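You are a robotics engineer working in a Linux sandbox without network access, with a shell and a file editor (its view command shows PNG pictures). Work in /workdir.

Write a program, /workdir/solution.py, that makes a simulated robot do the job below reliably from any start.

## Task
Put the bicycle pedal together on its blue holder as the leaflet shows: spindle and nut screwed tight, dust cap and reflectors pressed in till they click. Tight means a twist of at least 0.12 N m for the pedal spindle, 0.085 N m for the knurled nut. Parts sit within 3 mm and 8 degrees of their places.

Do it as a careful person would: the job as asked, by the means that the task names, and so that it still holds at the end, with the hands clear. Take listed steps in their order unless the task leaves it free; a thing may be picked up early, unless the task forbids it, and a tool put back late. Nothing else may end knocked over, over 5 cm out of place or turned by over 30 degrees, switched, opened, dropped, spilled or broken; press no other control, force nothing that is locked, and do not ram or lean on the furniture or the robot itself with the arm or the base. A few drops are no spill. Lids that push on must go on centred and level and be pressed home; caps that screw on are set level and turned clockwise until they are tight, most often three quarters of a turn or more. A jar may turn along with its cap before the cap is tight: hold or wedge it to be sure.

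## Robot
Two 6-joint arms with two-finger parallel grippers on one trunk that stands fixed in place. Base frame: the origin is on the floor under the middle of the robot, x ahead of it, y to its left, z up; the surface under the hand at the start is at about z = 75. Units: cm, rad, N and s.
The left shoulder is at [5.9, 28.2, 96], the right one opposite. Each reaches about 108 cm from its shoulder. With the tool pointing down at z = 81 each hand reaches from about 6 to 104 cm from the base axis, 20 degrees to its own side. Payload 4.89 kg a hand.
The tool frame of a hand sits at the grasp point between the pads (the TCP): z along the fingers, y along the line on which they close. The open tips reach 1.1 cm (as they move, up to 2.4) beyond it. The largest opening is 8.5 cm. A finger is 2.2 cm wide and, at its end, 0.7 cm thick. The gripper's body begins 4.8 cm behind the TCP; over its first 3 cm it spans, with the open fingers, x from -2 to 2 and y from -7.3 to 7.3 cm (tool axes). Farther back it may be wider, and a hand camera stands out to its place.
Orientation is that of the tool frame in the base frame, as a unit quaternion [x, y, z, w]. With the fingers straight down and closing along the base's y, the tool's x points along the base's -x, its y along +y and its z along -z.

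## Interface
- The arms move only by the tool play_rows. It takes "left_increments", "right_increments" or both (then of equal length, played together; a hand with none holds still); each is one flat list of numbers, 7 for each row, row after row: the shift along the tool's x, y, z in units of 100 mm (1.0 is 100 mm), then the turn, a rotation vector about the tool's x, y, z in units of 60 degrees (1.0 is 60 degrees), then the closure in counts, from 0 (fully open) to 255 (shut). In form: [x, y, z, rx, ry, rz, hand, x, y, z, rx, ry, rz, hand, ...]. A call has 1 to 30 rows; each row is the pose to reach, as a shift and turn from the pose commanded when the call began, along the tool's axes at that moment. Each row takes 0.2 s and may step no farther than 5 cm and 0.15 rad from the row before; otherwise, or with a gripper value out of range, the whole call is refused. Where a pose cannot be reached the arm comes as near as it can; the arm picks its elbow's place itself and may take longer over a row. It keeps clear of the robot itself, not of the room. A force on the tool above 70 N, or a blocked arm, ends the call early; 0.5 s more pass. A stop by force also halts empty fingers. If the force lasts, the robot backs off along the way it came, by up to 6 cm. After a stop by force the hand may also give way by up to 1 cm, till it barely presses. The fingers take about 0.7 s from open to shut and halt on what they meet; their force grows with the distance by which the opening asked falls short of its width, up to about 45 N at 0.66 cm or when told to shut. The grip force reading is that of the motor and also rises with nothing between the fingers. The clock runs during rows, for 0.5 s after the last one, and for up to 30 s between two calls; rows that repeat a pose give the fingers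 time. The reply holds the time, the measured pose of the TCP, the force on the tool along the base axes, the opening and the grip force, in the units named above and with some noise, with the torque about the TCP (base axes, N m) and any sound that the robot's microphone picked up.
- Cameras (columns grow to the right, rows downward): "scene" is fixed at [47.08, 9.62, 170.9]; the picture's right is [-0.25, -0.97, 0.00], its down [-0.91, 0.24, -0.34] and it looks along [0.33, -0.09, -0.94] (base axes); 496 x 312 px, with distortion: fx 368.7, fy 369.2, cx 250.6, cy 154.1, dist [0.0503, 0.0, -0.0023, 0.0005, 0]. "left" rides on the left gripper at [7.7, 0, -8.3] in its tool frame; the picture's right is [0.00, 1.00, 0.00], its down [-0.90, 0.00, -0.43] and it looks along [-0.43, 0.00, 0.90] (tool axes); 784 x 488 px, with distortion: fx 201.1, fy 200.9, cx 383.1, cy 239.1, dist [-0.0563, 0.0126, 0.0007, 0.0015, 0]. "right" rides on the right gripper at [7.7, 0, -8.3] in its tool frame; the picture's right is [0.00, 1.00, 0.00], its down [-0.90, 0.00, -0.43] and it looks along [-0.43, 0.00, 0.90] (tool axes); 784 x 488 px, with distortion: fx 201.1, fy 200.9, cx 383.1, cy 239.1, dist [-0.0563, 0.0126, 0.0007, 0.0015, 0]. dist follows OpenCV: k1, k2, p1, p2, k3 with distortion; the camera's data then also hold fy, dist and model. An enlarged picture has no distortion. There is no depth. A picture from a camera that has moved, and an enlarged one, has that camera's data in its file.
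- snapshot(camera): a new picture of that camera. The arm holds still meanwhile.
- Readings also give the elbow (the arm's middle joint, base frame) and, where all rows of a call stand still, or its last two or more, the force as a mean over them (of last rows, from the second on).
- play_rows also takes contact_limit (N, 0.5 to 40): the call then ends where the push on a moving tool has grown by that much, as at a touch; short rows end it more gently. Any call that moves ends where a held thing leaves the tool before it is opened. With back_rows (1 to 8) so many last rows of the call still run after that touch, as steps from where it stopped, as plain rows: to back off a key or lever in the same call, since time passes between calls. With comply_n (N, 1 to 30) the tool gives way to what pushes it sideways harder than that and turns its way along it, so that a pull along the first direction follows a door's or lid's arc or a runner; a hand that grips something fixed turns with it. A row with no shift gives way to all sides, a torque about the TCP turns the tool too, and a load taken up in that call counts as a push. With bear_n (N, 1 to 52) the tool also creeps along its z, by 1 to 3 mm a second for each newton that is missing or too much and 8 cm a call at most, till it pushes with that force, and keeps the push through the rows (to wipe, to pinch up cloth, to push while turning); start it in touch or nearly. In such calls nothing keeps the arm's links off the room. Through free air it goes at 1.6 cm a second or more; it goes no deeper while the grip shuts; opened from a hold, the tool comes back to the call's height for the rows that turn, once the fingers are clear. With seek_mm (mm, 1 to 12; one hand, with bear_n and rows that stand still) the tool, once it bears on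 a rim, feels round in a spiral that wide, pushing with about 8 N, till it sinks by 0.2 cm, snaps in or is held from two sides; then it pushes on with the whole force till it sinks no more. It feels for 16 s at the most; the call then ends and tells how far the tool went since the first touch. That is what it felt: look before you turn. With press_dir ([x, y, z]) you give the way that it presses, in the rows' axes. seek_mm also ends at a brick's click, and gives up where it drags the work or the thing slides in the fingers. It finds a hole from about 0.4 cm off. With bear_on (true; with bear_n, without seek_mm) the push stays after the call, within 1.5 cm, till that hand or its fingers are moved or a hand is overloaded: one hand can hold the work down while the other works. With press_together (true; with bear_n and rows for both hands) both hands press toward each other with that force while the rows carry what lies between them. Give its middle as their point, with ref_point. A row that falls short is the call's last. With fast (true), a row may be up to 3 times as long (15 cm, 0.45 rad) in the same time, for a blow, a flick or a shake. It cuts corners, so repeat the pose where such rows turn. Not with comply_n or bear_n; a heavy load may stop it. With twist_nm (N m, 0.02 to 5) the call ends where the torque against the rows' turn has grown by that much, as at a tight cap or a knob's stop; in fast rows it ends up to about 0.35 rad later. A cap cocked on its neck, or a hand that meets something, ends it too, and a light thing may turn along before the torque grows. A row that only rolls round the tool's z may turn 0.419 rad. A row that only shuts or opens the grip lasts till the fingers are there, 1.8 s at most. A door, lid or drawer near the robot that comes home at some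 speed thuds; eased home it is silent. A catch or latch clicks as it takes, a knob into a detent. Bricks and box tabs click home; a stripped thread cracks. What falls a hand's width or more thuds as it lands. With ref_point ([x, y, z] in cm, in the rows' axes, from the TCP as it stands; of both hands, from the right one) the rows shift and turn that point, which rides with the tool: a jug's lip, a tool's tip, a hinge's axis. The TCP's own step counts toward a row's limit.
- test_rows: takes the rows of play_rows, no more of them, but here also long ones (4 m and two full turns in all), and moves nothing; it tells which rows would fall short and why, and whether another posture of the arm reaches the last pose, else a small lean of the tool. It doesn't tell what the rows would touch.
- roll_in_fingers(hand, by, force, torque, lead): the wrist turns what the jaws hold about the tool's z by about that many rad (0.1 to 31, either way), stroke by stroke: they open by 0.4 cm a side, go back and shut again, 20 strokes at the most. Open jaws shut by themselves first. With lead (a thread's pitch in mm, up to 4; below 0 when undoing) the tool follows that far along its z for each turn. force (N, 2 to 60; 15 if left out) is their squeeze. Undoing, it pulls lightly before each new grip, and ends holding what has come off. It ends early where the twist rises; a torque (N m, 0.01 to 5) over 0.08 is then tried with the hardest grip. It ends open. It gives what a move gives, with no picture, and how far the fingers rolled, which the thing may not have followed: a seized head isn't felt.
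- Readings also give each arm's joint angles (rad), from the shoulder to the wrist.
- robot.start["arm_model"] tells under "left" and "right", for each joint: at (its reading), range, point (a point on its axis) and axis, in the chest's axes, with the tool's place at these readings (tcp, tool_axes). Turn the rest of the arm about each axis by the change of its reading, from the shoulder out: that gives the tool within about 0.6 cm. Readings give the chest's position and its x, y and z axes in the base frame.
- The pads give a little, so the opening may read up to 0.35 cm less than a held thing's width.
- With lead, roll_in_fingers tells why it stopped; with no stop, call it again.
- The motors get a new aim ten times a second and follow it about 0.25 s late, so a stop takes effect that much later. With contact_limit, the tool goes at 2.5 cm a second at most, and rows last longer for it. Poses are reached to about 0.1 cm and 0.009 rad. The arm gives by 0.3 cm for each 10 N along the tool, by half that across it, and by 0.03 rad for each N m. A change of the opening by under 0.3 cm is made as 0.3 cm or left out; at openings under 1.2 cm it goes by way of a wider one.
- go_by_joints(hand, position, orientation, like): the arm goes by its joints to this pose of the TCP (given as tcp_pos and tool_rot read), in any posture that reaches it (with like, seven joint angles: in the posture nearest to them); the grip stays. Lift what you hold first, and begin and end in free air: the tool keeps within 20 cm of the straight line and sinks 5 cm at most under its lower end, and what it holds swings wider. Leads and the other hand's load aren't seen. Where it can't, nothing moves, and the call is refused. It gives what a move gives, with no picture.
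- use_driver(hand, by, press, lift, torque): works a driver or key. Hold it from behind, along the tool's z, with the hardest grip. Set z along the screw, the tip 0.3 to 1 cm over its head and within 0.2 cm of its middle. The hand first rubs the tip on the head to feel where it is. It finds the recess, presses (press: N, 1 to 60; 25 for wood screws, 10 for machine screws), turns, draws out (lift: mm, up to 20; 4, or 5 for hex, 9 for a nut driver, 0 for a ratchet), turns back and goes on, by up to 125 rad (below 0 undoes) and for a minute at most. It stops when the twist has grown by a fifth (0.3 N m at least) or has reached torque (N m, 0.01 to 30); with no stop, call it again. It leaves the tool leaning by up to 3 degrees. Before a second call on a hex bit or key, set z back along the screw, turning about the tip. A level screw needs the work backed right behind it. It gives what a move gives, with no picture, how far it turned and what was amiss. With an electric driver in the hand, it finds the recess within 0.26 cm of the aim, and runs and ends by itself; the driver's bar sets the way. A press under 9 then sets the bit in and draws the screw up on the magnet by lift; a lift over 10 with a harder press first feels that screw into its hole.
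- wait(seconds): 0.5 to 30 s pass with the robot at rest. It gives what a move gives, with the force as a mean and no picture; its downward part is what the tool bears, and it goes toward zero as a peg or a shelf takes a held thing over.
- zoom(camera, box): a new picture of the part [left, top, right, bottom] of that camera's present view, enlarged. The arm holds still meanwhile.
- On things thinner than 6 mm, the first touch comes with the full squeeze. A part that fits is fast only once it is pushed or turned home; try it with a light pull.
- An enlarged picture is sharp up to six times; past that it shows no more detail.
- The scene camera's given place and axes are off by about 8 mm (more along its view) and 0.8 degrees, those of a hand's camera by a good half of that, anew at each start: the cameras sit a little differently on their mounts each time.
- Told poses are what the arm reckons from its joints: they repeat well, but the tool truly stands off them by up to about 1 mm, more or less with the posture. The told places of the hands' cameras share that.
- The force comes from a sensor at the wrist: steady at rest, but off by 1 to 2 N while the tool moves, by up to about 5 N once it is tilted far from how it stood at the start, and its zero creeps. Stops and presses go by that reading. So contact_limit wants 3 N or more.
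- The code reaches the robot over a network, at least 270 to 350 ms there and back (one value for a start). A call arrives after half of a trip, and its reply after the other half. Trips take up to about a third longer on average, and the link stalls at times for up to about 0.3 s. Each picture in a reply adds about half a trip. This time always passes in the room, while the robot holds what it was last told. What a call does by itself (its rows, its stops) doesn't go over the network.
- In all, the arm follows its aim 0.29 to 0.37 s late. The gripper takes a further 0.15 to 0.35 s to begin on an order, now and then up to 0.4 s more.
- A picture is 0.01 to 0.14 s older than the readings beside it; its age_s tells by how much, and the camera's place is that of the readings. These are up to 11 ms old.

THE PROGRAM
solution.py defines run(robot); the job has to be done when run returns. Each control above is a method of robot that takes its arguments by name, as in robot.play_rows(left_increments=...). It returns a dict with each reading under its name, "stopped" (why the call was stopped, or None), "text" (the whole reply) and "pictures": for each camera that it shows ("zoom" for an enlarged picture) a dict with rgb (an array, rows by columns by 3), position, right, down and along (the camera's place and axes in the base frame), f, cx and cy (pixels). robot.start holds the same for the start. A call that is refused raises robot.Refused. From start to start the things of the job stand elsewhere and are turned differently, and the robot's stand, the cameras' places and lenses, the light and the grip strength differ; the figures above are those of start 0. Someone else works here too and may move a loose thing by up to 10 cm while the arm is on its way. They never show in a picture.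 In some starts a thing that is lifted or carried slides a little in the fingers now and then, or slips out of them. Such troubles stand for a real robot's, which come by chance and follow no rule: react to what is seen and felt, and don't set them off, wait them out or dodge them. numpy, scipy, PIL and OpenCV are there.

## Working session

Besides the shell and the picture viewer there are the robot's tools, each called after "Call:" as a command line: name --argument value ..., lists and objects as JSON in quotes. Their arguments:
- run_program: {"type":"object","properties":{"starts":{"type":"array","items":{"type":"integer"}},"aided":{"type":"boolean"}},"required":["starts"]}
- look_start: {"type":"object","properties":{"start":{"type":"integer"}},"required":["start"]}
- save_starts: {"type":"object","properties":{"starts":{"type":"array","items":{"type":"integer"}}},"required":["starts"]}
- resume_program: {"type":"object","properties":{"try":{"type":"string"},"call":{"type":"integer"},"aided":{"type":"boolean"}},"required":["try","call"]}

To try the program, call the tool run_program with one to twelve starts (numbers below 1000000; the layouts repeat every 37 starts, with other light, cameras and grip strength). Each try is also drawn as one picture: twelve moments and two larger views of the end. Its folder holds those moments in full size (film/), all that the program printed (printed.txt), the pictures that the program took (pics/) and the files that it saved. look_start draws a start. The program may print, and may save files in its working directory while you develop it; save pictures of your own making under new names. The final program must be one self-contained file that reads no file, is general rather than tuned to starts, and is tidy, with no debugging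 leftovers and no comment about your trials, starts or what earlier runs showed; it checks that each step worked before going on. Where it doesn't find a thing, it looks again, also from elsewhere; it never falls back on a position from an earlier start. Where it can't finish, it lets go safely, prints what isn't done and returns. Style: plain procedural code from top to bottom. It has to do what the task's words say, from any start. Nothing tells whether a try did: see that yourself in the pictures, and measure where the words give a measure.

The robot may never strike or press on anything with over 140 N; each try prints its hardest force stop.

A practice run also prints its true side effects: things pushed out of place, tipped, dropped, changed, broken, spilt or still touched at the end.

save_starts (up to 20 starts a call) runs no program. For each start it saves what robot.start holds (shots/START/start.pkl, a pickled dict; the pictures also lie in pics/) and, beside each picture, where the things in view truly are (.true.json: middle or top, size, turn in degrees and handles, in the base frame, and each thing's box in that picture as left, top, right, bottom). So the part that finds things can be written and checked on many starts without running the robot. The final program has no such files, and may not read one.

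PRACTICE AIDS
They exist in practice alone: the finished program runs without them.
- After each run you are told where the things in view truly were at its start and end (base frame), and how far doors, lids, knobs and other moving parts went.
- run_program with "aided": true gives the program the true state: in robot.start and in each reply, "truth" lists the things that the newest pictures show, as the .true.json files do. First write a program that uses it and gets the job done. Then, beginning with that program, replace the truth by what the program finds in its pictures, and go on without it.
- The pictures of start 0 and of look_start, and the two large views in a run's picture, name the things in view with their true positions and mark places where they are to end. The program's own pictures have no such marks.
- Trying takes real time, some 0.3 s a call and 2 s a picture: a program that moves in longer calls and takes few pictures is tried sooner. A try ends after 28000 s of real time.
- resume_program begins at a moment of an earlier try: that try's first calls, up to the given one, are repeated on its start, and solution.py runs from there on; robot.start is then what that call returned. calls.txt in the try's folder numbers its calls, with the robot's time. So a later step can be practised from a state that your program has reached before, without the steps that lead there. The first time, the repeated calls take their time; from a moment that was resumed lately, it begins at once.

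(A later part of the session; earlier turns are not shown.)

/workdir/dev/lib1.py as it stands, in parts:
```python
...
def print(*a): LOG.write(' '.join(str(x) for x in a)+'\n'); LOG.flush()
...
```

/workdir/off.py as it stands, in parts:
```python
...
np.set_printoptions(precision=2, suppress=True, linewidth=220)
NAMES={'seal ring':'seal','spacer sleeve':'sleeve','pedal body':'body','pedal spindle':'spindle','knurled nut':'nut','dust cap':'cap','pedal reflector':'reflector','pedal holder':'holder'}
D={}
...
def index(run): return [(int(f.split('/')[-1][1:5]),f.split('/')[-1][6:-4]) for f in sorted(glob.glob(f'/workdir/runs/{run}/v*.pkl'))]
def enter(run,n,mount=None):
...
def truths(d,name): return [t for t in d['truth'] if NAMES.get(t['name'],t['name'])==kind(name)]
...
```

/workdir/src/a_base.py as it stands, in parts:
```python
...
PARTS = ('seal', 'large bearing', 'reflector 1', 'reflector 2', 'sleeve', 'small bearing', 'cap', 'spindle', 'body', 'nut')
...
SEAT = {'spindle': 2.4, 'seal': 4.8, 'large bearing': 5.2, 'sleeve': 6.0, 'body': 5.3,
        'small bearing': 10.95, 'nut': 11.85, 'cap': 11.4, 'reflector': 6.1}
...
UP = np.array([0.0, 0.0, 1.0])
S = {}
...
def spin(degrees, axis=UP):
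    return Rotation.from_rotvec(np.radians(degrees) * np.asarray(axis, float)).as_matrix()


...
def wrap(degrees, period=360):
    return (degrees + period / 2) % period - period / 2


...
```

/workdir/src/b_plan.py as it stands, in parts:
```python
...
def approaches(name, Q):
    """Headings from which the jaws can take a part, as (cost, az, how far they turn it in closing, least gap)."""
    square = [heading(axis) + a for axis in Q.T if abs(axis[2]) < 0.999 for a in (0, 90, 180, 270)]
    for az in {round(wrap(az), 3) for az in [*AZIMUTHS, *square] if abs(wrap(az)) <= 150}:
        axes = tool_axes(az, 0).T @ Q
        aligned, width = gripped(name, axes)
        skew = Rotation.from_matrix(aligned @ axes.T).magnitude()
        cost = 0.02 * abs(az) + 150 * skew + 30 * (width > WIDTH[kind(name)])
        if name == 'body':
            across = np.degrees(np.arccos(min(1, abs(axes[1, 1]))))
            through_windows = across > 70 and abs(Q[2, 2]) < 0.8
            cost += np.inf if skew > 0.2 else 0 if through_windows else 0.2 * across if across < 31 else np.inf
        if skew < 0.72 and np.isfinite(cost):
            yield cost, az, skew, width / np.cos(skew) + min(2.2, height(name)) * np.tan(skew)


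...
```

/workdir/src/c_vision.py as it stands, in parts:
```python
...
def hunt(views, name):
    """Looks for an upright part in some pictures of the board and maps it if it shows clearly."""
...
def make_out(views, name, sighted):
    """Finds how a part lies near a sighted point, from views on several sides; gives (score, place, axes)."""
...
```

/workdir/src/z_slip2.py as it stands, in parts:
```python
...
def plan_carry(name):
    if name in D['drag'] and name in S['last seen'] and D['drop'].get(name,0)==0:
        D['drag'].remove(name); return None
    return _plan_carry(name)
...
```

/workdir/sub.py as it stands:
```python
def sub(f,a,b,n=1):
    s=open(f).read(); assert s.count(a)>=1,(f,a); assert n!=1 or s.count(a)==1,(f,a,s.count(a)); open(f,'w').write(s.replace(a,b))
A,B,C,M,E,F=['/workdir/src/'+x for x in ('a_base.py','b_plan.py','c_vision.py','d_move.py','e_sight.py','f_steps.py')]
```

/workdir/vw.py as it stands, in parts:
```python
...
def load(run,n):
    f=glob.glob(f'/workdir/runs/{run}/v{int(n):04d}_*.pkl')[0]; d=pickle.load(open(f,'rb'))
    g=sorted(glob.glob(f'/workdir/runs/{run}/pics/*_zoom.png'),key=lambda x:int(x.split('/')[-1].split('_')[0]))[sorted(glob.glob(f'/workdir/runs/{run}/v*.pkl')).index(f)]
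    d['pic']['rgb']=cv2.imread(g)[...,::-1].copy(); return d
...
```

```bash
cd /workdir; for r in runs/*; do f=$(grep -l "plan body.*\[ *99\.[0-9]" $r/log.txt 2>/dev/null); if [ -n "$f" ]; then echo == $r; sed -n '/===== body/,/===== small/p' $r/moves.txt | cut -c1-230 | head -22; fi; done
```

```text
== runs/023_start2
#204 t=408 ===== body
#204 t=408 plan body None [ 99.79 -12.06  76.2 ]
#204 t=408 STOPPED no hand can bring the body from where it is to its place
#205 t=408    truth large bearing:[84.1, 4.0, 81.8] z81.4 y-94 t0 | sleeve:[84.1, 4.0, 84.7] z82.2 y167 t0 | holder:[84.1, 4.0, 78.0] z76.2 y-90 t0
#206 t=413.4 l n=15  p=[ 44.85  47.77 100.38] az=0.0 tilt=10.0 F=[0.0, 0.1, -0.2] M=[0.0, 0.0, 0.0] w=2.28 g=0.0 
== runs/024_start2
#193 t=385 ===== body
#193 t=385 plan body ('right', (79.01316007533444), 50, ([0. , 0. , 5.1]), ([0. , 0. , 1.4]), 4.0) [ 99.77 -12.09  76.2 ]
#194 t=390.2 l n=15  p=[ 45.03  47.99 100.04] az=-0.0 tilt=10.0 F=[-0.4, 0.4, -0.2] M=[-0.06, -0.06, 0.01] w=2.28 g=0.2 
#195 t=394.7 r n=17  p=[ 99.49 -13.06  92.71] az=79.0 tilt=50.0 F=[1.3, 0.8, -0.2] M=[0.06, 0.15, 0.26] w=4.01 g=0.1 
#196 t=396.3 r n=3  p=[ 99.59 -13.21  85.64] az=78.9 tilt=50.1 F=[1.1, 0.7, 0.1] M=[0.02, 0.15, 0.25] w=4.01 g=0.1 
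#197 t=396 sight body r 0.40 err (([-0.27, -0.03,  0.05]), 0, (-0.2)) 
#198 t=398.5 r n=1  p=[ 99.77 -13.    84.81] az=77.8 tilt=49.6 F=[1.1, 0.5, 0.5] M=[0.0, 0.17, 0.25] w=4.01 g=0.1 
#199 t=400.8 r n=6 {'contact_limit': 6} p=[ 99.74 -13.01  82.17] az=77.8 tilt=50.1 F=[1.7, 0.2, 1.2] M=[-0.02, 0.14, 0.26] w=4.01 g=0.2 
#200 t=401 sight body r 0.34 err (([-0.21, -0.01,  0.05]), 0, (-0.6)) 
#201 t=403.5 r n=1  p=[ 99.76 -13.01  82.21] az=77.9 tilt=50.1 F=[0.3, -0.3, 2.7] M=[-0.18, 0.17, 0.21] w=2.68 g=39.8 
#202 t=405.6 r n=5  p=[ 99.84 -12.98  96.27] az=77.9 tilt=50.1 F=[1.6, 0.7, -1.3] M=[0.04, 0.22, 0.3] w=2.68 g=39.3 
#203 t=407.8 r n=6  p=[83.78  3.22 96.48] az=63.2 tilt=50.3 F=[0.8, 0.9, -0.5] M=[-0.06, 0.19, 0.2] w=2.68 g=39.6 
#204 t=408 held body 0.23 [ 0.09 -0.   -0.1 ] true slide (([-0.03,  0.  , -0.  ]), 0, (11.7)) 
#205 t=408 tower right 0.89 [84.14  4.08 76.22] 0.2 holder:[84.1, 4.1, 78.0] z76.2 y-90 t0
#206 t=410.5 r n=2  p=[83.76  3.43 95.52] az=63.7 tilt=50.3 F=[1.2, 0.9, -0.8] M=[-0.04, 0.21, 0.25] w=2.68 g=39.6 
#207 t=415.7 r n=21 {'contact_limit': 8} p=[83.76  3.31 87.54] az=63.8 tilt=50.1 F=[-0.3, 1.1, 5.7] M=[0.1, 0.22, 0.25] w=2.68 g=39.5 
#207 t=416 set body (0, 0) foot 5.32 enough 5.6499999999999995 [0.85 0.76 5.7 ]
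#208 t=417.8 r n=1  p=[83.77  3.31 87.54] az=63.8 tilt=50.1 F=[0.9, 0.5, 0.6] M=[0.0, 0.18, 0.23] w=3.65 g=0.1 
#209 t=419.2 r n=2  p=[83.75  3.33 92.34] az=63.7 tilt=50.0 F=[1.0, 1.1, -0.3] M=[0.04, 0.16, 0.19] w=3.65 g=0.0 
#210 t=420.4 r n=1  p=[83.77  3.33 92.68] az=63.9 tilt=50.1 F=[0.9, 1.2, 0.1] M=[-0.01, 0.17, 0.18] w=3.65 g=0.1 
#211 t=420 fitted body 0.54 [-0.03 -0.05  5.38] 77.4 body:[84.1, 4.0, 84.6] z81.5 y78 t0
#212 t=420    truth sleeve:[84.1, 4.0, 84.7] z82.2 y166 t0 | body:[84.1, 4.0, 84.6] z81.5 y78 t0 | holder:[84.1, 4.1, 78.0] z76.2 y-90 t0
== runs/024_start3
#216 t=415 ===== body
#216 t=415 plan body ('right', (37.15426810711895), 45, ([0. , 0. , 5.1]), ([0. , 0. , 1.4]), 4.0) [99.29  8.53 76.19]
#217 t=418.9 r n=6  p=[98.45  7.87 92.69] az=36.8 tilt=44.8 F=[0.9, 0.4, 0.5] M=[-0.08, 0.11, 0.05] w=4.05 g=0.1 
#218 t=420.4 r n=3  p=[98.52  7.98 85.72] az=37.3 tilt=45.3 F=[0.6, 0.4, 0.4] M=[-0.07, 0.06, 0.02] w=4.05 g=0.1 
#219 t=420 sight body r 0.35 err (([-0.21, -0.13,  0.01]), 0, (0.2)) 
#220 t=422.6 r n=1  p=[98.66  7.97 84.87] az=37.2 tilt=44.9 F=[1.2, 0.8, 0.1] M=[-0.09, 0.1, 0.04] w=4.05 g=0.0 
#221 t=424.7 r n=6 {'contact_limit': 6} p=[98.74  7.88 82.24] az=37.2 tilt=44.9 F=[1.0, -0.1, 0.4] M=[-0.01, 0.1, 0.09] w=4.05 g=0.0 
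#222 t=425 sight body r 0.39 err (([-0.14, -0.09,  0.01]), 0, (0.4)) 
#223 t=427.4 r n=1  p=[98.75  7.87 82.36] az=37.3 tilt=45.0 F=[0.4, -0.1, 3.0] M=[-0.01, 0.06, 0.02] w=2.73 g=41.3 
#224 t=429.4 r n=5  p=[98.67  7.9  96.19] az=37.2 tilt=44.9 F=[1.5, 0.7, -1.2] M=[-0.08, 0.15, 0.05] w=2.73 g=41.9 
#225 t=431.1 r n=4  p=[83.55  3.18 96.4 ] az=59.5 tilt=45.3 F=[1.2, 1.5, -0.8] M=[-0.19, 0.15, 0.03] w=2.73 g=41.7 
#226 t=431 held body 0.11 [-0.22 -0.03  0.22] true slide (([-0.11, -0.08,  0.03]), 1, (14.5)) 
#227 t=431 tower right 0.94 [84.03  3.92 76.15] -0.1 holder:[83.9, 3.9, 78.0] z76.2 y-90 t0
#228 t=433.6 r n=1  p=[83.6   3.19 95.64] az=60.0 tilt=44.9 F=[0.8, 0.3, -0.4] M=[-0.13, 0.11, 0.06] w=2.73 g=41.6 
#229 t=438.7 r n=21 {'contact_limit': 8} p=[83.63  3.17 87.68] az=60.0 tilt=45.1 F=[1.2, 0.5, 5.8] M=[-0.18, 0.24, 0.1] w=2.73 g=41.8 
#229 t=439 set body (0, 0) foot 5.34 enough 5.6499999999999995 [ 1.03 -0.79  5.8 ]
#230 t=440.6 r n=1  p=[83.64  3.17 87.68] az=60.0 tilt=44.9 F=[1.2, 0.6, 1.7] M=[-0.21, 0.18, 0.06] w=3.63 g=0.1 
#231 t=442.2 r n=2  p=[83.61  3.08 92.35] az=60.0 tilt=44.8 F=[1.3, 0.3, 0.5] M=[-0.07, 0.14, 0.08] w=3.63 g=0.1 
#232 t=442 fitted body 0.47 [ 0.08 -0.    5.4 ] 75.2 body:[84.0, 3.9, 84.6] z81.5 y76 t0
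#233 t=442    truth sleeve:[84.0, 3.9, 84.6] z82.2 y155 t0 | body:[84.0, 3.9, 84.6] z81.5 y76 t0 | holder:[83.9, 3.9, 78.0] z76.2 y-90 t0
#233 t=442 ===== small bearing
#385 t=738 ===== body in line
== runs/025_start40
== runs/035_start76
#253 t=498 ===== body
#253 t=498 plan body ('right', np.True_, 5.1, (80.0), 55, ([0.7 , 0.  , 1.98]), (3.4000000021999996)) [ 99.84 -12.17  76.27]
#254 t=502.6 r n=12  p=[ 99.61 -13.42  93.88] az=79.9 tilt=54.6 F=[-1.2, 0.6, -0.3] M=[-0.05, -0.17, -0.17] w=3.35 g=0.1 
#255 t=504.3 r n=3  p=[ 99.66 -13.35  86.52] az=80.0 tilt=55.3 F=[-1.5, 0.7, 0.0] M=[-0.08, -0.22, -0.22] w=3.35 g=0.0 
#256 t=504 sight body r 0.55 err (([-0.14, -0.04,  0.12]), 0, (-0.4)) 
#257 t=506.4 r n=1  p=[ 99.72 -13.24  85.62] az=79.4 tilt=55.2 F=[-1.6, 0.6, 0.1] M=[-0.08, -0.22, -0.21] w=3.35 g=0.1 
#258 t=508.5 r n=6 {'contact_limit': 6} p=[ 99.75 -13.27  83.13] az=78.9 tilt=55.0 F=[-1.5, 0.7, 0.4] M=[-0.13, -0.22, -0.23] w=3.35 g=0.0 
#259 t=508 sight body r 0.47 err (([-0.04, -0.01,  0.12]), 0, (-0.3)) 
#260 t=510.9 r n=1  p=[ 99.79 -13.28  83.27] az=78.8 tilt=54.6 F=[0.1, 0.7, 2.4] M=[-0.01, -0.27, -0.18] w=2.76 g=34.6 
#261 t=512.9 r n=5  p=[ 99.76 -13.31  97.14] az=79.0 tilt=54.5 F=[-1.7, 0.6, -2.1] M=[0.01, -0.25, -0.24] w=2.76 g=34.6 
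#262 t=515.0 r n=6  p=[83.48  3.11 97.36] az=60.7 tilt=55.1 F=[-0.9, 0.4, -1.5] M=[-0.06, -0.17, -0.14] w=2.76 g=35.4 
#263 t=515 held body 0.28 [ 0.04 -0.06 -0.05] true slide (([-0.04, -0.03, -0.12]), 1, (6.6)) 
#264 t=515 tower right 0.92 [84.02  4.06 76.27] 0.2 holder:[84.0, 4.0, 78.0] z76.2 y-90 t0
#265 t=517.4 r n=1  p=[83.43  3.17 96.58] az=61.4 tilt=54.5 F=[-1.0, 0.4, -1.1] M=[-0.11, -0.16, -0.18] w=2.76 g=35.0 
#266 t=522.6 r n=21 {'contact_limit': 8} p=[83.52  3.16 88.54] az=61.2 tilt=54.7 F=[-0.8, 1.0, 2.9] M=[-0.07, -0.18, -0.29] w=2.76 g=34.8 
#266 t=523 set body False foot 5.27 enough 5.6499999999999995 [-0.8, 1.0, 2.9]
#267 t=524.5 r n=1  p=[83.53  3.16 88.55] az=61.1 tilt=54.7 F=[-1.1, 1.0, 0.0] M=[-0.11, -0.18, -0.21] w=3.6 g=0.0 
#268 t=526.3 r n=4  p=[82.15  0.64 90.29] az=61.5 tilt=54.6 F=[-1.2, 0.9, -0.1] M=[-0.08, -0.18, -0.22] w=3.6 g=0.0 
#269 t=527.6 r n=2  p=[82.17  0.65 93.73] az=61.5 tilt=54.6 F=[-1.1, 0.8, -0.1] M=[-0.09, -0.16, -0.23] w=3.6 g=0.1 
#270 t=528 fitted body 0.47 [0.03 0.01 5.34] 82.8 body:[84.0, 4.1, 84.6] z81.5 y83 t0
#271 t=528    truth sleeve:[84.0, 4.0, 84.7] z82.2 y63 t1 | body:[84.0, 4.1, 84.6] z81.5 y83 t0 | holder:[84.0, 4.0, 78.0] z76.2 y-90 t0
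#271 t=528 ===== small bearing
== runs/035_start77
#329 t=666 ===== body
#329 t=666 plan body ('right', np.True_, 5.1, (40.0), 45, ([0. , 0. , 1.4]), (4.0000000022)) [99.1   8.66 76.21]
#330 t=671.3 l n=15  p=[45.16 48.28 99.72] az=-0.5 tilt=10.4 F=[0.7, 0.9, 0.2] M=[-0.12, 0.07, -0.04] w=2.2 g=0.0 
#331 t=676.3 r n=20  p=[98.35  8.04 92.65] az=40.0 tilt=44.7 F=[-3.3, -2.1, 2.8] M=[-0.01, -0.13, -0.04] w=4.0 g=0.0 
#332 t=677.8 r n=3  p=[98.4   8.01 85.92] az=39.9 tilt=45.3 F=[-2.7, -2.1, 3.2] M=[-0.05, -0.02, 0.03] w=4.0 g=0.0 
#333 t=678 sight body r 0.43 err (([-0.19,  0.06,  0.06]), 0, (0.5)) 
#334 t=679.8 r n=1  p=[98.42  8.07 84.77] az=40.8 tilt=45.3 F=[-2.7, -2.0, 3.1] M=[-0.06, -0.02, 0.01] w=4.0 g=0.0 
#335 t=681.7 r n=5 {'contact_limit': 6} p=[98.59  8.02 82.22] az=40.5 tilt=44.7 F=[-3.1, -1.6, 2.9] M=[-0.06, -0.09, -0.04] w=4.0 g=0.0 
#336 t=682 sight body r 0.39 err (([-0.18,  0.07,  0.06]), 0, (0.6)) 
#337 t=684.2 r n=1  p=[98.58  8.02 82.33] az=40.5 tilt=44.7 F=[-0.8, -0.6, 4.4] M=[-0.01, -0.09, -0.01] w=2.66 g=29.3 
#338 t=686.1 r n=5  p=[98.61  8.03 96.35] az=40.5 tilt=44.6 F=[-2.8, -2.0, 1.1] M=[0.01, -0.09, 0.01] w=2.66 g=29.3 
#339 t=687.9 r n=4  p=[83.74  3.07 96.46] az=62.4 tilt=45.2 F=[-1.5, -1.5, 0.5] M=[-0.05, -0.07, -0.05] w=2.66 g=28.8 
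#340 t=688 held body 0.23 [ 0.04 -0.05 -0.04] true slide (([-0.02, -0.05, -0.07]), 0, (12.4)) 
#341 t=688 tower right 0.94 [84.12  4.12 76.21] 0.1 holder:[84.1, 4.0, 78.0] z76.2 y-90 t0
#342 t=690.3 r n=1  p=[83.68  3.33 95.56] az=63.0 tilt=44.4 F=[-2.2, -1.3, 0.4] M=[-0.08, -0.13, -0.11] w=2.66 g=29.3 
#343 t=695.5 r n=21 {'contact_limit': 8} p=[83.64  3.35 88.26] az=62.9 tilt=44.9 F=[-1.8, -1.7, 2.7] M=[-0.1, -0.08, -0.07] w=2.66 g=29.0 ["stopped in row 21 (right hand): the force on the tool changed by as much as was asked; the
#343 t=696 set body False foot 5.93 enough 5.6499999999999995 [-1.8, -1.7, 2.7]
#344 t=700.5 r n=2 {'bear_n': 8, 'seek_mm': 3} p=[83.58  3.41 87.65] az=62.9 tilt=44.5 F=[-1.6, -1.6, 2.6] M=[0.0, -0.04, -0.04] w=2.66 g=28.8 ['the right tool went since the first touch: [-0.02, 0.05, -0.6]', 'stopped in row 2 (r
#344 t=700    text ['the right tool went since the first touch: [-0.02, 0.05, -0.6]', 'stopped in row 2 (right hand): it sank and bears again, or is held from two sides; the commanded pose is now the measured one']
#344 t=700 set body True foot 5.32 enough 5.6499999999999995 [-1.6, -1.6, 2.6]
#345 t=702.0 r n=1  p=[83.58  3.41 87.65] az=62.9 tilt=44.5 F=[-1.6, -1.7, 1.9] M=[-0.03, -0.07, -0.04] w=3.67 g=0.1 
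#346 t=703.6 r n=4  p=[82.48  1.22 90.08] az=62.9 tilt=44.5 F=[-1.5, -0.8, 1.6] M=[-0.09, -0.06, -0.09] w=3.67 g=0.0 
== runs/040_start113
#230 t=481 ===== body
#230 t=481 plan body ('right', np.True_, 5.1, (-40.0), 50, ([0. , 0. , 1.4]), (4.0000000022)) [ 99.85 -12.01  76.3 ]
#231 t=484.6 r n=7  p=[ 98.89 -11.36  92.88] az=-40.0 tilt=50.0 F=[0.1, 1.3, 0.1] M=[-0.07, 0.01, -0.03] w=4.0 g=0.0 
#232 t=486.1 r n=3  p=[ 99.09 -11.37  85.76] az=-40.0 tilt=50.2 F=[-0.4, 1.4, 0.5] M=[-0.04, 0.02, 0.0] w=3.96 g=0.1 
#233 t=486 sight body r 0.38 err (([-0.12,  0.09,  0.15]), 0, (0.9)) 
#234 t=488.5 r n=1  p=[ 99.26 -11.53  84.77] az=-40.5 tilt=49.8 F=[-0.3, 1.3, 0.9] M=[-0.05, 0.05, 0.0] w=3.96 g=0.1 
#235 t=490.5 r n=5 {'contact_limit': 6} p=[ 99.21 -11.53  82.46] az=-40.1 tilt=50.3 F=[1.0, 1.2, 4.0] M=[0.08, 0.06, -0.04] w=4.0 g=1.0 
#236 t=490 sight body r 0.25 err (([-0.22,  0.03,  0.05]), 2, (1.3)) 
#237 t=493.3 r n=1  p=[ 99.15 -11.49  82.39] az=-40.1 tilt=50.1 F=[0.1, 1.1, 3.1] M=[0.0, 0.01, -0.02] w=2.67 g=40.9 
#238 t=495.0 r n=5  p=[ 99.23 -11.5   92.93] az=-40.1 tilt=50.0 F=[-0.3, 1.3, -0.1] M=[-0.09, -0.04, -0.02] w=0.0 g=31.8 ['stopped in row 4 (right hand): the held thing left the tool; the commanded pose is now the measured one']
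#238 t=495    text ['stopped in row 4 (right hand): the held thing left the tool; the commanded pose is now the measured one']
#239 t=496.3 r n=2  p=[ 99.23 -11.5   96.47] az=-40.1 tilt=50.1 F=[0.5, 1.8, 0.3] M=[-0.1, 0.07, -0.12] w=0.0 g=32.4 
#240 t=498.5 r n=6  p=[82.92  4.04 96.45] az=-0.2 tilt=50.4 F=[1.3, 0.3, -1.9] M=[-0.03, -0.1, 0.07] w=0.0 g=32.4 
#241 t=499.6 r n=1  p=[82.91  4.03 96.47] az=-0.3 tilt=50.3 F=[1.1, 0.3, -1.6] M=[-0.03, -0.1, 0.06] w=0.0 g=32.3 
#241 t=500 LOST body
#242 t=500 fitted body 0.16 [-0.13 -0.02  6.76] 90.5 body:[102.9, -11.9, 78.1] z74.8 y93 t54
#243 t=504.1 r n=6  p=[83.06  4.04 97.18] az=0.2 tilt=14.9 F=[0.1, 0.1, -1.1] M=[-0.01, 0.01, 0.06] w=6.03 g=0.0 
#244 t=505.2 r n=1  p=[83.08  4.   97.18] az=0.2 tilt=14.9 F=[0.0, 0.0, -1.2] M=[0.0, -0.02, 0.06] w=6.03 g=0.0 
#245 t=505 tower right 0.89 [84.11  4.04 76.3 ] -0.1 holder:[84.1, 4.0, 78.0] z76.2 y-90 t0
#245 t=505 fitted body 0.03 [-0.1  -0.02  6.2 ] 96.7 body:[102.9, -11.9, 78.1] z74.8 y93 t54
#245 t=505 fitted body 0.05 [-0.08 -0.05  6.2 ] -101.1 body:[102.9, -11.9, 78.1] z74.8 y93 t54
#246 t=505 fitted body 0.06 [0.03 0.02 5.04] 90.1 body:[102.9, -11.9, 78.1] z74.8 y93 t54
== runs/040_start114
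#256 t=559 ===== body
#256 t=559 plan body ('right', np.True_, 5.1, (40.0), 45, ([0. , 0. , 1.4]), (4.0000000022)) [99.21  8.39 76.21]
#257 t=562.8 r n=7  p=[98.46  7.6  92.61] az=39.7 tilt=45.0 F=[-1.6, -2.9, 1.3] M=[0.18, -0.08, 0.15] w=3.96 g=0.1 
#258 t=564.3 r n=3  p=[98.47  7.83 85.84] az=39.6 tilt=45.1 F=[-1.3, -3.7, 1.6] M=[0.26, -0.02, 0.25] w=3.96 g=0.0 
#259 t=564 sight body r 0.40 err (([-0.07, -0.04,  0.08]), 0, (0.5)) 
#260 t=566.6 r n=1  p=[98.45  7.92 84.82] az=40.7 tilt=45.2 F=[-1.2, -3.2, 1.5] M=[0.21, -0.01, 0.21] w=3.96 g=0.1 
#261 t=568.7 r n=6 {'contact_limit': 6} p=[98.53  7.86 82.4 ] az=40.7 tilt=45.1 F=[-0.8, -3.3, 1.5] M=[0.21, 0.02, 0.23] w=3.96 g=0.1 
#262 t=569 sight body r 0.42 err (([-0.07, -0.07,  0.08]), 0, (0.5)) 
#263 t=571.4 r n=1  p=[98.52  7.84 82.45] az=40.6 tilt=44.9 F=[-1.2, -3.3, 3.8] M=[0.2, -0.05, 0.22] w=2.68 g=34.6 
#264 t=573.3 r n=5  p=[98.46  7.86 96.36] az=40.8 tilt=44.7 F=[-1.1, -2.5, -0.4] M=[0.19, -0.05, 0.15] w=2.68 g=35.0 
#265 t=575.3 r n=4  p=[83.56  3.1  96.45] az=63.2 tilt=44.9 F=[-2.0, -3.8, 0.3] M=[0.22, -0.13, 0.03] w=2.68 g=35.2 
#266 t=575 held body 0.26 [-0.13 -0.01  0.13] true slide (([-0.11, -0.03, -0.03]), 1, (12.1)) 
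#266 t=575    down 0.28 0.03
#267 t=575 tower right 0.85 [84.04  3.97 76.23] 0.3 holder:[84.0, 4.0, 78.0] z76.2 y-90 t0
#268 t=578.2 r n=1  p=[83.66  3.01 95.79] az=63.2 tilt=44.8 F=[-1.7, -3.4, -0.1] M=[0.2, -0.11, 0.03] w=2.68 g=34.9 
#269 t=583.3 r n=21 {'contact_limit': 8} p=[83.58  3.1  87.72] az=63.6 tilt=45.0 F=[1.2, -3.0, 4.9] M=[0.13, -0.25, 0.03] w=2.68 g=35.2 
#269 t=583 set body False foot 5.27 enough 5.6499999999999995 [1.2, -3.0, 4.9]
#270 t=585.2 r n=1  p=[83.57  3.1  87.72] az=63.7 tilt=45.0 F=[-1.5, -2.7, 1.2] M=[0.14, -0.11, 0.02] w=3.64 g=0.1 
#271 t=587.0 r n=4  p=[82.41  0.88 89.87] az=63.7 tilt=44.9 F=[-2.1, -3.0, 0.8] M=[0.22, -0.17, -0.04] w=3.68 g=0.0 
#272 t=588.2 r n=1  p=[82.39  0.89 92.77] az=63.7 tilt=44.9 F=[-1.6, -3.6, 0.7] M=[0.28, -0.14, 0.03] w=3.64 g=0.0 
#273 t=588 fitted body 0.42 [-0.02  0.03  5.36] 78.3 body:[84.0, 4.0, 84.6] z81.5 y78 t0
#274 t=588    truth sleeve:[84.0, 4.0, 84.7] z82.2 y153 t1 | body:[84.0, 4.0, 84.6] z81.5 y78 t0 | holder:[84.0, 4.0, 78.0] z76.2 y-90 t0
```

```bash
cd /workdir; cat > t23.py <<'E'
from off import *
import json
rows=[]
for k in range(20):
    T={}
    for f in glob.glob(f'shots/{k}/pics/*.true.json')+glob.glob(f'shots/{k}/*.true.json'):
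        j=json.load(open(f))
        for t in (j if isinstance(j,list) else j.get('things',[])): T[t['name']]=t
    if k==0: print(T.get('pedal body'))
    b,h=T.get('pedal body'),T.get('pedal holder')
    if b: print(k,b['centre'],round(b['yaw']),'rel',np.subtract(b['centre'],h['centre'])[:2].round(1), h['centre'])
E
python3 t23.py
```

```text
{'name': 'pedal body', 'centre': [92.3, -15.6, 79.2], 'size': [9.9, 2.8, 6.1], 'yaw': 86.0, 'tilt': 0, 'foot_top_z': [76.2, 82.3], 'box': [193, 310, 244, 338]}
0 [92.3, -15.6, 79.2] 86 rel [  8.3 -19.6] [84.0, 4.0, 78.0]Traceback (most recent call last):
  File "/workdir/t23.py", line 11, in <module>
    if b: print(k,b['centre'],round(b['yaw']),'rel',np.subtract(b['centre'],h['centre'])[:2].round(1), h['centre'])
                                                                            ~^^^^^^^^^^
TypeError: 'NoneType' object is not subscriptable
```

```bash
cd /workdir; sed -i "s/if b: print(k,b\['centre'\].*/print(k,b and b['centre'],b and round(b['yaw']),h and h['centre'],{n[:9]:t['centre'][:2] for n,t in T.items() if t['centre'][0]>97 and 'leaf' not in n})/" t23.py; python3 t23.py
```

```text
{'name': 'pedal body', 'centre': [92.3, -15.6, 79.2], 'size': [9.9, 2.8, 6.1], 'yaw': 86.0, 'tilt': 0, 'foot_top_z': [76.2, 82.3], 'box': [193, 310, 244, 338]}
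0 [92.3, -15.6, 79.2] 86 [84.0, 4.0, 78.0] {}
1 [92.6, -12.3, 79.2] 86 None {'pedal ref': [97.5, -21.0]}
2 [99.9, -12.2, 79.2] 108 [84.0, 4.0, 78.0] {'pedal bod': [99.9, -12.2]}
3 [99.2, 8.5, 79.2] 67 [84.0, 4.0, 78.0] {'pedal bod': [99.2, 8.5]}
4 [96.1, -0.7, 79.2] -30 [84.0, 4.0, 78.0] {}
5 [92.9, -3.0, 79.2] -20 [84.0, 9.0, 78.0] {}
6 [94.4, 6.5, 79.2] 10 [84.0, -6.0, 78.0] {}
7 [96.1, -10.9, 79.2] 46 [84.0, 9.0, 78.0] {}
8 [92.0, -0.4, 79.2] -86 None {}
9 [92.7, -14.0, 79.2] 126 None {}
10 [95.1, 11.2, 79.2] -151 [84.0, 4.0, 78.0] {'spacer sl': [99.3, 21.0]}
11 [89.5, -22.8, 79.2] 31 [84.0, -1.0, 78.0] {'spacer sl': [97.7, -10.2]}
12 [84.8, -4.8, 79.2] 180 [84.0, 4.0, 78.0] {'spacer sl': [99.1, 5.2]}
13 [95.3, -15.4, 79.2] -151 None {}
14 [98.6, -3.8, 79.2] -56 None {'spacer sl': [99.2, 21.0], 'pedal bod': [98.6, -3.8]}
15 [85.3, -3.7, 79.2] -83 [84.0, 9.0, 78.0] {}
16 [98.5, -10.9, 79.2] 178 None {'pedal bod': [98.5, -10.9], 'pedal ref': [97.5, -21.0]}
17 [94.1, -6.0, 79.2] -179 None {}
18 [86.6, -18.0, 79.2] -56 None {}
19 [96.1, -8.9, 79.2] -5 [89.0, 4.0, 78.0] {'pedal ref': [97.5, -26.0]}
```

```bash
cd /workdir; cat > t24.py <<'E'
from off import *
S.update(stands={},loose={},fitted={},hulls={},busy='left',held=None,slots=[-1,1],board={'left':76.2,'right':76.2},mistakes=[],failed=[])
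S.update({'last seen':{},'top end':{}})
S['holder']=(np.array([float(sys.argv[1]),4,76.2]),np.eye(3))
for n in ['spindle','seal','large bearing','sleeve']: S['fitted'][n]=(UP*SEAT[n],spin(90))
for x in map(float,sys.argv[2].split(',')):
  for y in (-12,0,8):
    out=[]
    for yaw in range(0,180,15):
        S['loose']={'body':(np.array([x,y,76.2]),spin(yaw))}
        pl=plan_carry('body')
        out.append('     none      ' if pl is None else f"{pl[0][0]}{'' if pl[1] else 'S'}{pl[4]:4.0f}/{pl[5]:2d}/{abs(wrap(pl[4]-yaw,180)):2.0f}/{pl[7]:.1f}")
    print(x,f'{y:3d}',' | '.join(out),flush=True)
E
(time python3 t24.py 84 96,98 > /tmp/a.txt) 2>&1 | grep real & python3 t24.py 84 100 > /tmp/b.txt; wait; cat /tmp/a.txt /tmp/b.txt
```

```text
real	0m5.490s
96.0 -12 r   0/15/ 0/4.0 | r  15/15/ 0/4.0 | r  30/15/ 0/4.0 | r  45/20/ 0/4.0 | r  50/20/10/4.0 | r  50/20/25/4.0 | r  60/20/30/4.0 | r  80/35/25/4.0 | r -40/35/20/4.0 | r -30/25/15/4.0 | r -20/20/10/4.0 | r -15/20/ 0/4.0
96.0   0 l   0/30/ 0/4.0 | r  15/25/ 0/4.0 | r  30/25/ 0/4.0 | r  40/25/ 5/4.0 | r  50/30/10/4.0 | r  50/30/25/4.0 | l -60/30/30/4.0 | l -50/30/25/4.0 | l -50/30/10/4.0 | l -40/25/ 5/4.0 | l -40/25/10/4.0 | l   0/30/15/4.0
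96.0   8 l   0/20/ 0/4.0 | l   0/20/15/4.0 | l   0/20/30/4.0 | r  45/35/ 0/4.0 | r  50/40/10/4.0 | l -80/35/25/4.0 | l -60/25/30/4.0 | l -50/20/25/4.0 | l -40/20/20/4.0 | l -40/20/ 5/4.0 | l -30/20/ 0/4.0 | l -15/20/ 0/4.0
98.0 -12 r   0/20/ 0/4.0 | r  15/20/ 0/4.0 | r  30/20/ 0/4.0 | r  30/20/15/4.0 | r  30/20/30/4.0 | r  50/25/25/4.0 | r  60/25/30/4.0 | r  80/45/25/4.0 | r -40/40/20/4.0 | r -30/30/15/4.0 | r -20/25/10/4.0 | r -15/25/ 0/4.0
98.0   0 l   0/35/ 0/4.0 | r  15/30/ 0/4.0 | r  30/30/ 0/4.0 | r  40/30/ 5/4.0 | r  50/35/10/4.0 | r  50/35/25/4.0 | l -60/35/30/4.0 | l -50/35/25/4.0 | l -50/35/10/4.0 | l -40/30/ 5/4.0 | l -30/30/ 0/4.0 | l -30/30/15/4.0
98.0   8 l   0/25/ 0/4.0 | l   0/25/15/4.0 | l   0/25/30/4.0 | l  30/35/15/4.0 | l  30/35/30/4.0 | r  50/45/25/4.0 | l -60/30/30/4.0 | l -50/25/25/4.0 | l -40/25/20/4.0 | l -40/25/ 5/4.0 | l -30/25/ 0/4.0 | l -15/25/ 0/4.0
100.0 -12 r   0/25/ 0/4.0 | r  15/25/ 0/4.0 | r  30/25/ 0/4.0 | r  30/25/15/4.0 | r  30/25/30/4.0 | r  50/30/25/4.0 | r  60/35/30/4.0 |      none       | r -30/35/30/4.0 | r -30/35/15/4.0 | r -20/30/10/4.0 | r -15/30/ 0/4.0
100.0   0 l   0/40/ 0/4.0 | r  15/35/ 0/4.0 | r  30/35/ 0/4.0 | r  30/35/15/4.0 | r  30/35/30/4.0 | r  50/40/25/4.0 | l -60/45/30/4.0 | l -50/40/25/4.0 | l -30/35/30/4.0 | l -30/35/15/4.0 | l -30/35/ 0/4.0 | l -30/35/15/4.0
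100.0   8 l   0/30/ 0/4.0 | l   0/30/15/4.0 | l   0/30/30/4.0 | l  30/45/15/4.0 | l  30/45/30/4.0 | r  50/50/25/4.0 | l -60/35/30/4.0 | l -50/30/25/4.0 | l -40/30/20/4.0 | l -40/30/ 5/4.0 | l -30/30/ 0/4.0 | l -15/30/ 0/4.0
```

```bash
cd /workdir; python3 - <<'E'
from sub import *
sub(B,"""            through_windows = across > 70 and abs(Q[2, 2]) < 0.8
            cost += np.inf if skew > 0.2 else 0 if through_windows else 0.2 * across if across < 31 else np.inf
""","""            through_windows = across > 70 and abs(Q[2, 2]) < 0.8
            cost += np.inf if skew > 0.2 else 0 if through_windows else 0.025 * across ** 2 if across < 42 else np.inf
            width += 0.075 * across * (not through_windows)
""")
E
(python3 t24.py 84 96,98 > /tmp/a.txt) & python3 t24.py 84 100 > /tmp/b.txt; wait; cat /tmp/a.txt /tmp/b.txt; cat resume.py resume2.py
```

```text
96.0 -12 r   0/15/ 0/4.0 | r  15/15/ 0/4.0 | r  30/15/ 0/4.0 | r  40/15/ 5/4.4 | r  50/20/10/4.8 | r  70/25/ 5/4.4 | r  70/25/20/5.5 | r  80/35/25/5.9 | l -50/45/10/4.8 | r -40/30/ 5/4.4 | r -30/25/ 0/4.0 | r -15/20/ 0/4.0
96.0   0 l   0/30/ 0/4.0 | r  15/25/ 0/4.0 | r  30/25/ 0/4.0 | r  40/25/ 5/4.4 | r  50/30/10/4.8 | r  60/30/15/5.1 | l -70/35/20/5.5 | l -60/30/15/5.1 | l -50/30/10/4.8 | l -40/25/ 5/4.4 | l -40/25/10/4.8 | l   0/30/15/5.1
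96.0   8 l   0/20/ 0/4.0 | l   0/20/15/5.1 | l   0/20/30/6.3 | r  45/35/ 0/4.0 | r  50/40/10/4.8 | l -80/35/25/5.9 | l -70/30/20/5.5 | l -60/25/15/5.1 | l -60/25/ 0/4.0 | l -40/20/ 5/4.4 | l -30/20/ 0/4.0 | l -15/20/ 0/4.0
98.0 -12 r   0/20/ 0/4.0 | r  15/20/ 0/4.0 | r  30/20/ 0/4.0 | r  40/20/ 5/4.4 | r  50/25/10/4.8 | r  60/25/15/5.1 | r  70/30/20/5.5 | r  80/45/25/5.9 | r -40/40/20/5.5 | r -30/30/15/5.1 | r -20/25/10/4.8 | r -15/25/ 0/4.0
98.0   0 l   0/35/ 0/4.0 | r  15/30/ 0/4.0 | r  30/30/ 0/4.0 | r  40/30/ 5/4.4 | r  50/35/10/4.8 | r  60/35/15/5.1 | l -70/45/20/5.5 | l -60/35/15/5.1 | l -50/35/10/4.8 | l -40/30/ 5/4.4 | l -30/30/ 0/4.0 | l -30/30/15/5.1
98.0   8 l   0/25/ 0/4.0 | l   0/25/15/5.1 | l  30/35/ 0/4.0 | l  30/35/15/5.1 | r  50/45/10/4.8 | r  50/45/25/5.9 | l -70/35/20/5.5 | l -60/30/15/5.1 | l -50/25/10/4.8 | l -40/25/ 5/4.4 | l -30/25/ 0/4.0 | l -15/25/ 0/4.0
100.0 -12 r   0/25/ 0/4.0 | r  15/25/ 0/4.0 | r  30/25/ 0/4.0 | r  40/25/ 5/4.4 | r  50/30/10/4.8 | r  60/35/15/5.1 | r  70/40/20/5.5 | r  70/40/35/6.6 | r -30/35/30/6.3 | r -30/35/15/5.1 | r -20/30/10/4.8 | r -15/30/ 0/4.0
100.0   0 l   0/40/ 0/4.0 | r  15/35/ 0/4.0 | r  30/35/ 0/4.0 | r  40/35/ 5/4.4 | r  50/40/10/4.8 | r  60/45/15/5.1 | l -60/45/30/5.7 | l -60/45/15/5.1 | l -50/40/10/4.8 | l -40/35/ 5/4.4 | l -30/35/ 0/4.0 | l -30/35/15/5.1
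100.0   8 l   0/30/ 0/4.0 | l   0/30/15/5.1 | l  30/45/ 0/4.0 | l  30/45/15/5.1 | r  50/50/10/4.8 | r  50/50/25/5.9 | l -60/35/30/5.7 | l -60/35/15/5.1 | l -50/30/10/4.8 | l -40/30/ 5/4.4 | l -30/30/ 0/4.0 | l -15/30/ 0/4.0
# usage: resume.py RUN N [extra.py] [vN]  -> builds solution.py that continues from step-start state N of RUN
import sys,pickle,base64,subprocess,glob,re
run,n=sys.argv[1],int(sys.argv[2])
if len(sys.argv)>4: st=pickle.load(open(glob.glob(f'/workdir/runs/{run}/v{int(sys.argv[4]):04d}_*.pkl')[0],'rb'))['state']
else: st=pickle.load(open(f'/workdir/runs/{run}/s{n:04d}.pkl','rb'))
name=[l for l in open(f'/workdir/runs/{run}/log.txt') if l.startswith(f'#{n} ') and '=====' in l][-1].split('===== ')[1].strip()
src=f'''
import base64
def resumed(steps):
    S.update(pickle.loads(base64.b64decode({base64.b64encode(pickle.dumps(st))!r})))
    D['n']={n}; S['stands']=dict(enumerate(S['stands'])) if isinstance(S['stands'],list) else S['stands']
    steps=steps[[s[0] for s in steps].index({name!r}):]
    return D.get('then',list)(steps)
'''
extra=open('/workdir/src/'+sys.argv[3]).read() if len(sys.argv)>3 and sys.argv[3]!='-' else ''
open('/workdir/src/z_tmp.py','w').write(src+extra+"\nD['steps']=resumed\n")
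subprocess.run(['/workdir/build.sh','dev','z_tmp.py'])
print(name,list(st))
# usage: resume2.py RUN CALL STEP vN [extra]  -> state from picture vN, continuing at named step
import sys,pickle,base64,subprocess,glob
run,n,name,v=sys.argv[1],int(sys.argv[2]),sys.argv[3],int(sys.argv[4])
st=pickle.load(open(glob.glob(f'/workdir/runs/{run}/v{v:04d}_*.pkl')[0],'rb'))['state']
src=f'''
import base64
def resumed(steps):
    S.update(pickle.loads(base64.b64decode({base64.b64encode(pickle.dumps(st))!r})))
    D['n']={n}; S['stands']=dict(enumerate(S['stands'])) if isinstance(S['stands'],list) else S['stands']
    steps=steps[[s[0] for s in steps].index({name!r}):]
    return D.get('then',list)(steps)
'''
extra=open('/workdir/src/'+sys.argv[5]).read() if len(sys.argv)>5 else ''
open('/workdir/src/z_tmp.py','w').write(src+extra+"\nD['steps']=resumed\n")
subprocess.run(['/workdir/build.sh','dev','z_tmp.py'])
```

```bash
cd /workdir; for s in 117 119 120 121; do echo == $s; tail -3 runs/040_start$s/log.txt | cut -c1-200; tail -2 runs/040_start$s/printed.txt; ls runs/040_start$s | grep '^v' | tail -4 | tr '\n' ' '; done; free -m; cat ex2.py | head -40
```

```text
== 117
#383 t=1020 fitted body 0.02 [-0.09  0.02  6.2 ] 88.5 body:[73.0, 5.8, 77.6] z76.1 y3 t90
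#383 t=1020 fitted body 0.04 [-0.11 -0.01  6.2 ] -103.5 body:[73.0, 5.8, 77.6] z76.1 y3 t90
#384 t=1020 fitted body 0.07 [-0.1  -0.04  5.01] 90.1 body:[73.0, 5.8, 77.6] z76.1 y3 t90
v0386_overlook.pkl v0388_overlook.pkl v0390_overlook.pkl v0392_overlook.pkl == 119
#397 t=814 tower right 0.84 [84.13  3.95 76.21] -0.7 holder:[84.1, 4.0, 78.0] z76.2 y-90 t0
#397 t=814 fitted body 0.46 [ 0.05 -0.01  5.3 ] 90.7 body:[84.2, 4.0, 84.6] z81.5 y-89 t0
#398 t=814 fitted reflector 1 0.03 [ 0.12 -4.4   7.26] 90.7 reflector:[84.6, -2.8, 77.7] z76.1 y-90 t57
v0400_overlook.pkl v0402_overlook.pkl v0404_overlook.pkl v0406_overlook.pkl == 120
#387 t=751 examine reflector 1 0.60 [ 7.79 -1.69  0.11] tilt 89  err (([ 0.  ,  0.13, -0.03]), 90)
#387 t=751 plan reflector 1 None [91.89  2.21 76.49]
#387 t=751 DRAG reflector 1 ('right', ([90.7 ,  0.03, 76.79]), ([ 1.55, -5.8 ,  0.  ]), (90.0), 35)
v0394_overlook.pkl v0396_overlook.pkl v0398_overlook.pkl v0400_overlook.pkl == 121
#391 t=767 tower right 0.94 [84.16  3.8  76.33] 0.2 holder:[84.0, 3.9, 78.0] z76.2 y-90 t0
#391 t=767 fitted body 0.45 [-0.06 -0.    5.3 ] 90.2 body:[84.0, 3.9, 84.5] z81.5 y-90 t0
#392 t=767 fitted reflector 1 0.04 [ 0.02 -4.51  7.1 ] 90.2 reflector:[84.5, -3.5, 78.7] z76.2 y-90 t0
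v0394_overlook.pkl v0396_overlook.pkl v0398_overlook.pkl v0400_overlook.pkl                total        used        free      shared  buff/cache   available
Mem:            3984         378        3489          13         358        3606
Swap:              0           0           0
from dd import *
import off
off.note=lambda *a:D.setdefault('notes',[]).append(' '.join(str(x).replace('np.float64','') for x in a))
import ex1
OLD=pickle.load(open('ex1_0.pkl','rb'))+pickle.load(open('ex1_1.pkl','rb'))
def prep(c,k):
    d=enter(c['run'],k); S['fixtures']=[f for f in S['fixtures'] if max(pc['z'][1] for pc in f[0])<13]
    for o,score,p,Q in OLD:
        if o['run']==c['run'] and o['far']<c['far']:
            if np.linalg.norm(p+Q[:,2]*height(o['name'])/2-o['t']['centre'])>1: p,Q=np.array(o['t']['centre'])-UP*height(o['name'])/2,np.eye(3)
            S['loose'][o['name']]=p,Q
    return d['view']
def lead_rank(c):
    v=prep(c,c['far']); name=c['name']; ctr=np.array(c['t']['centre'])
    last=np.r_[S['last seen'][name][:2],76.2]
    L=leads(v,name,(last,S['holder'][1]),(16,16))
    eye=camera_of(v)[0]
    def dist(s): 
        q=eye+(s-eye)*(ctr[2]-eye[2])/(s[2]-eye[2]); return np.linalg.norm(q-ctr)
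    r=[(round(float(s),2),round(float(dist(p)),1)) for s,p in L]
    ok=[i for i,(s,d) in enumerate(r) if d<(5 if c['name']=='spindle' else 1.2 if height(c['name'])<3 else 3)]
    return r,ok,L,v
if __name__=='__main__':
    for c in sorted(cases(),key=lambda c:c['name']):
        r,ok,L,v=lead_rank(c)
        if ok[:1]!=[0]: print(c['run'][9:],c['name'],r,ok,np.array(c['t']['centre'])-S['last seen'][c['name']])
```

```bash
cd /workdir; cat > t25.py <<'E'
from off import *
import tracemalloc,resource
def rss(): return resource.getrusage(resource.RUSAGE_SELF).ru_maxrss//1024
print('start',rss())
for run,name,ns in (('040_start117','body',(388,390,392)),('040_start119','reflector 1',(402,404,406))):
    ds=[enter(run,n) for n in ns]; views=[d['view'] for d in ds]
    t=truths(ds[0],name); t=min(t,key=lambda t:t['centre'][2]); print(t)
    tracemalloc.start(); t0=time.time()
    r=make_out(views,name,np.array(t['centre']))
    print(name,round(r[0],2),r[1],time.time()-t0,'peak',tracemalloc.get_traced_memory()[1]>>20,'rss',rss()); tracemalloc.stop()
run='040_start116'
ds=[enter(run,n) for n,t in index(run)[:20] if t=='overlook']
views=[d['view'] for d in ds[1:5]]
for name in PARTS:
    tracemalloc.start(); t0=time.time(); hunt(views,name); print(name,time.time()-t0,'peak',tracemalloc.get_traced_memory()[1]>>20,'rss',rss()); tracemalloc.stop()
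E
python3 t25.py 2>&1 | grep -v '  hunt'
```

```text
start 98
{'name': 'pedal body', 'centre': [73.0, 5.8, 77.6], 'size': [9.9, 2.8, 6.1], 'yaw': 3.0, 'tilt': 90, 'foot_top_z': [76.1, 79.2]}
body 0.42 [72.84  8.75 77.69] 87.04009199142456 peak 418 rss 630
{'name': 'pedal reflector', 'centre': [84.6, -2.8, 77.7], 'size': [0.6, 1.6, 5.0], 'yaw': -90.0, 'tilt': 57, 'foot_top_z': [76.1, 79.4]}
reflector 1 0.64 [84.46 -0.73 79.12] 113.28580737113953 peak 259 rss 630
Traceback (most recent call last):
  File "/workdir/t25.py", line 15, in <module>
    tracemalloc.start(); t0=time.time(); hunt(views,name); print(name,time.time()-t0,'peak',tracemalloc.get_traced_memory()[1]>>20,'rss',rss()); tracemalloc.stop()
                                         ~~~~^^^^^^^^^^^^
  File "<string>", line 989, in hunt
KeyError: 'left'
```

```bash
cd /workdir; cat > t25.py <<'E'
from off import *
import resource,cProfile,pstats
def rss(): return resource.getrusage(resource.RUSAGE_SELF).ru_maxrss//1024
print('start',rss())
pr=cProfile.Profile()
for run,name,ns in (('040_start117','body',(388,390,392)),('040_start119','reflector 1',(402,404,406))):
    ds=[enter(run,n) for n in ns]; views=[d['view'] for d in ds]
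    t=truths(ds[0],name); t=min(t,key=lambda t:t['centre'][2])
    t0=time.time(); pr.enable()
    r=make_out(views,name,np.array(t['centre'])); pr.disable()
    print(name,round(r[0],3),r[1],time.time()-t0,'rss',rss(),[[k for k in v if isinstance(k,int)] for v in views],views[0]['rgb'].shape,views[0]['maps'].dtype)
    del ds,views
pstats.Stats(pr).sort_stats('tottime').print_stats(12)
E
python3 t25.py 2>&1 | grep -v '  hunt' | cut -c1-170
```

```text
start 97
body 0.419 [72.84  8.75 77.69] 49.25413155555725 rss 630 [[18, 9, 5, 3, 2, 1, 10, 6, 21, 12, 7, 4], [18, 9, 5, 3, 2, 1, 10, 6, 21, 12, 7, 4], [18, 9, 5, 3, 2, 1, 10, 6, 2
reflector 1 0.641 [84.46 -0.73 79.12] 74.50775623321533 rss 630 [[12, 7, 4, 2, 1, 15, 9, 5, 3, 10, 6], [12, 7, 4, 2, 1, 15, 9, 5, 3, 10, 6], [12, 7, 4, 2, 1, 15, 9, 5, 3,
         28656368 function calls (28623668 primitive calls) in 123.761 seconds

   Ordered by: internal time
   List reduced from 193 to 12 due to restriction <12>

   ncalls  tottime  percall  cumtime  percall filename:lineno(function)
    19434   26.594    0.001   27.096    0.001 <string>:659(project)
     3750   23.953    0.006   30.573    0.008 <string>:764(contrast)
   725727   14.506    0.000   14.506    0.000 {method 'reduce' of 'numpy.ufunc' objects}
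     6680   12.137    0.002   12.174    0.002 <string>:800(displace)
   259656    9.045    0.000   30.924    0.000 <string>:683(hit_distance)
   184560    4.988    0.000    7.493    0.000 <string>:676(circle_span)
    31704    4.570    0.000   16.183    0.001 <string>:702(edge_points)
     5640    3.127    0.001   51.774    0.009 <string>:726(outline)
    16890    1.661    0.000    1.661    0.000 {method 'astype' of 'numpy.ndarray' objects}
```

```bash
cd /workdir; for s in $(seq 111 122); do d=runs/040_start$s; echo $s $(ls -t --time-style=+%T -l $d | awk 'NR>1{print $6,$7}' | head -4 | tr '\n' ' ') first $(ls -t --time-style=+%T -l $d/v0003* | awk '{print $6}') $(tail -1 $d/moves.txt | cut -c1-16); done
```

```text
111 05:11:03 film 05:10:28 moves.txt 05:10:24 log.txt 05:10:24 pics first 03:50:15 #873 t=1736.6 l
112 05:24:04 film 05:22:56 moves.txt 05:22:51 log.txt 05:22:51 pics first 03:49:58 #1104 t=2450.0 l
113 05:07:51 film 05:07:16 moves.txt 05:07:12 log.txt 05:07:12 pics first 03:50:39 #494 t=1791.7 r
114 04:36:16 film 04:35:51 moves.txt 04:35:47 log.txt 04:35:47 printed.txt first 03:50:36 #527 t=1118.9 l
115 05:06:41 film 05:05:54 moves.txt 05:05:51 log.txt 05:05:51 printed.txt first 03:49:58 #887 t=2232.1 l
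116 04:36:55 film 04:36:29 moves.txt 04:36:26 log.txt 04:36:26 printed.txt first 03:49:58 #530 t=1162.9 l
117 04:19:07 v0392_overlook.pkl 04:19:07 pics 04:19:07 moves.txt 04:19:03 v0390_overlook.pkl first 03:50:20 #391 t=1040.0 l
118 05:23:57 film 05:22:06 moves.txt 05:22:04 log.txt 05:22:04 pics first 03:50:37 #1095 t=3496.2 r
119 04:19:18 v0406_overlook.pkl 04:19:18 pics 04:19:17 moves.txt 04:19:13 v0404_overlook.pkl first 03:50:20 #405 t=828.8 r n
120 04:18:32 v0400_overlook.pkl 04:18:32 pics 04:18:31 moves.txt 04:18:27 v0398_overlook.pkl first 03:50:39 #399 t=814.9 r n
121 04:18:21 v0400_overlook.pkl 04:18:21 pics 04:18:20 moves.txt 04:18:15 v0398_overlook.pkl first 03:49:59 #399 t=781.9 r n
122 04:38:42 film 04:38:15 moves.txt 04:38:12 log.txt 04:38:12 printed.txt first 03:50:19 #549 t=1196.2 l
```

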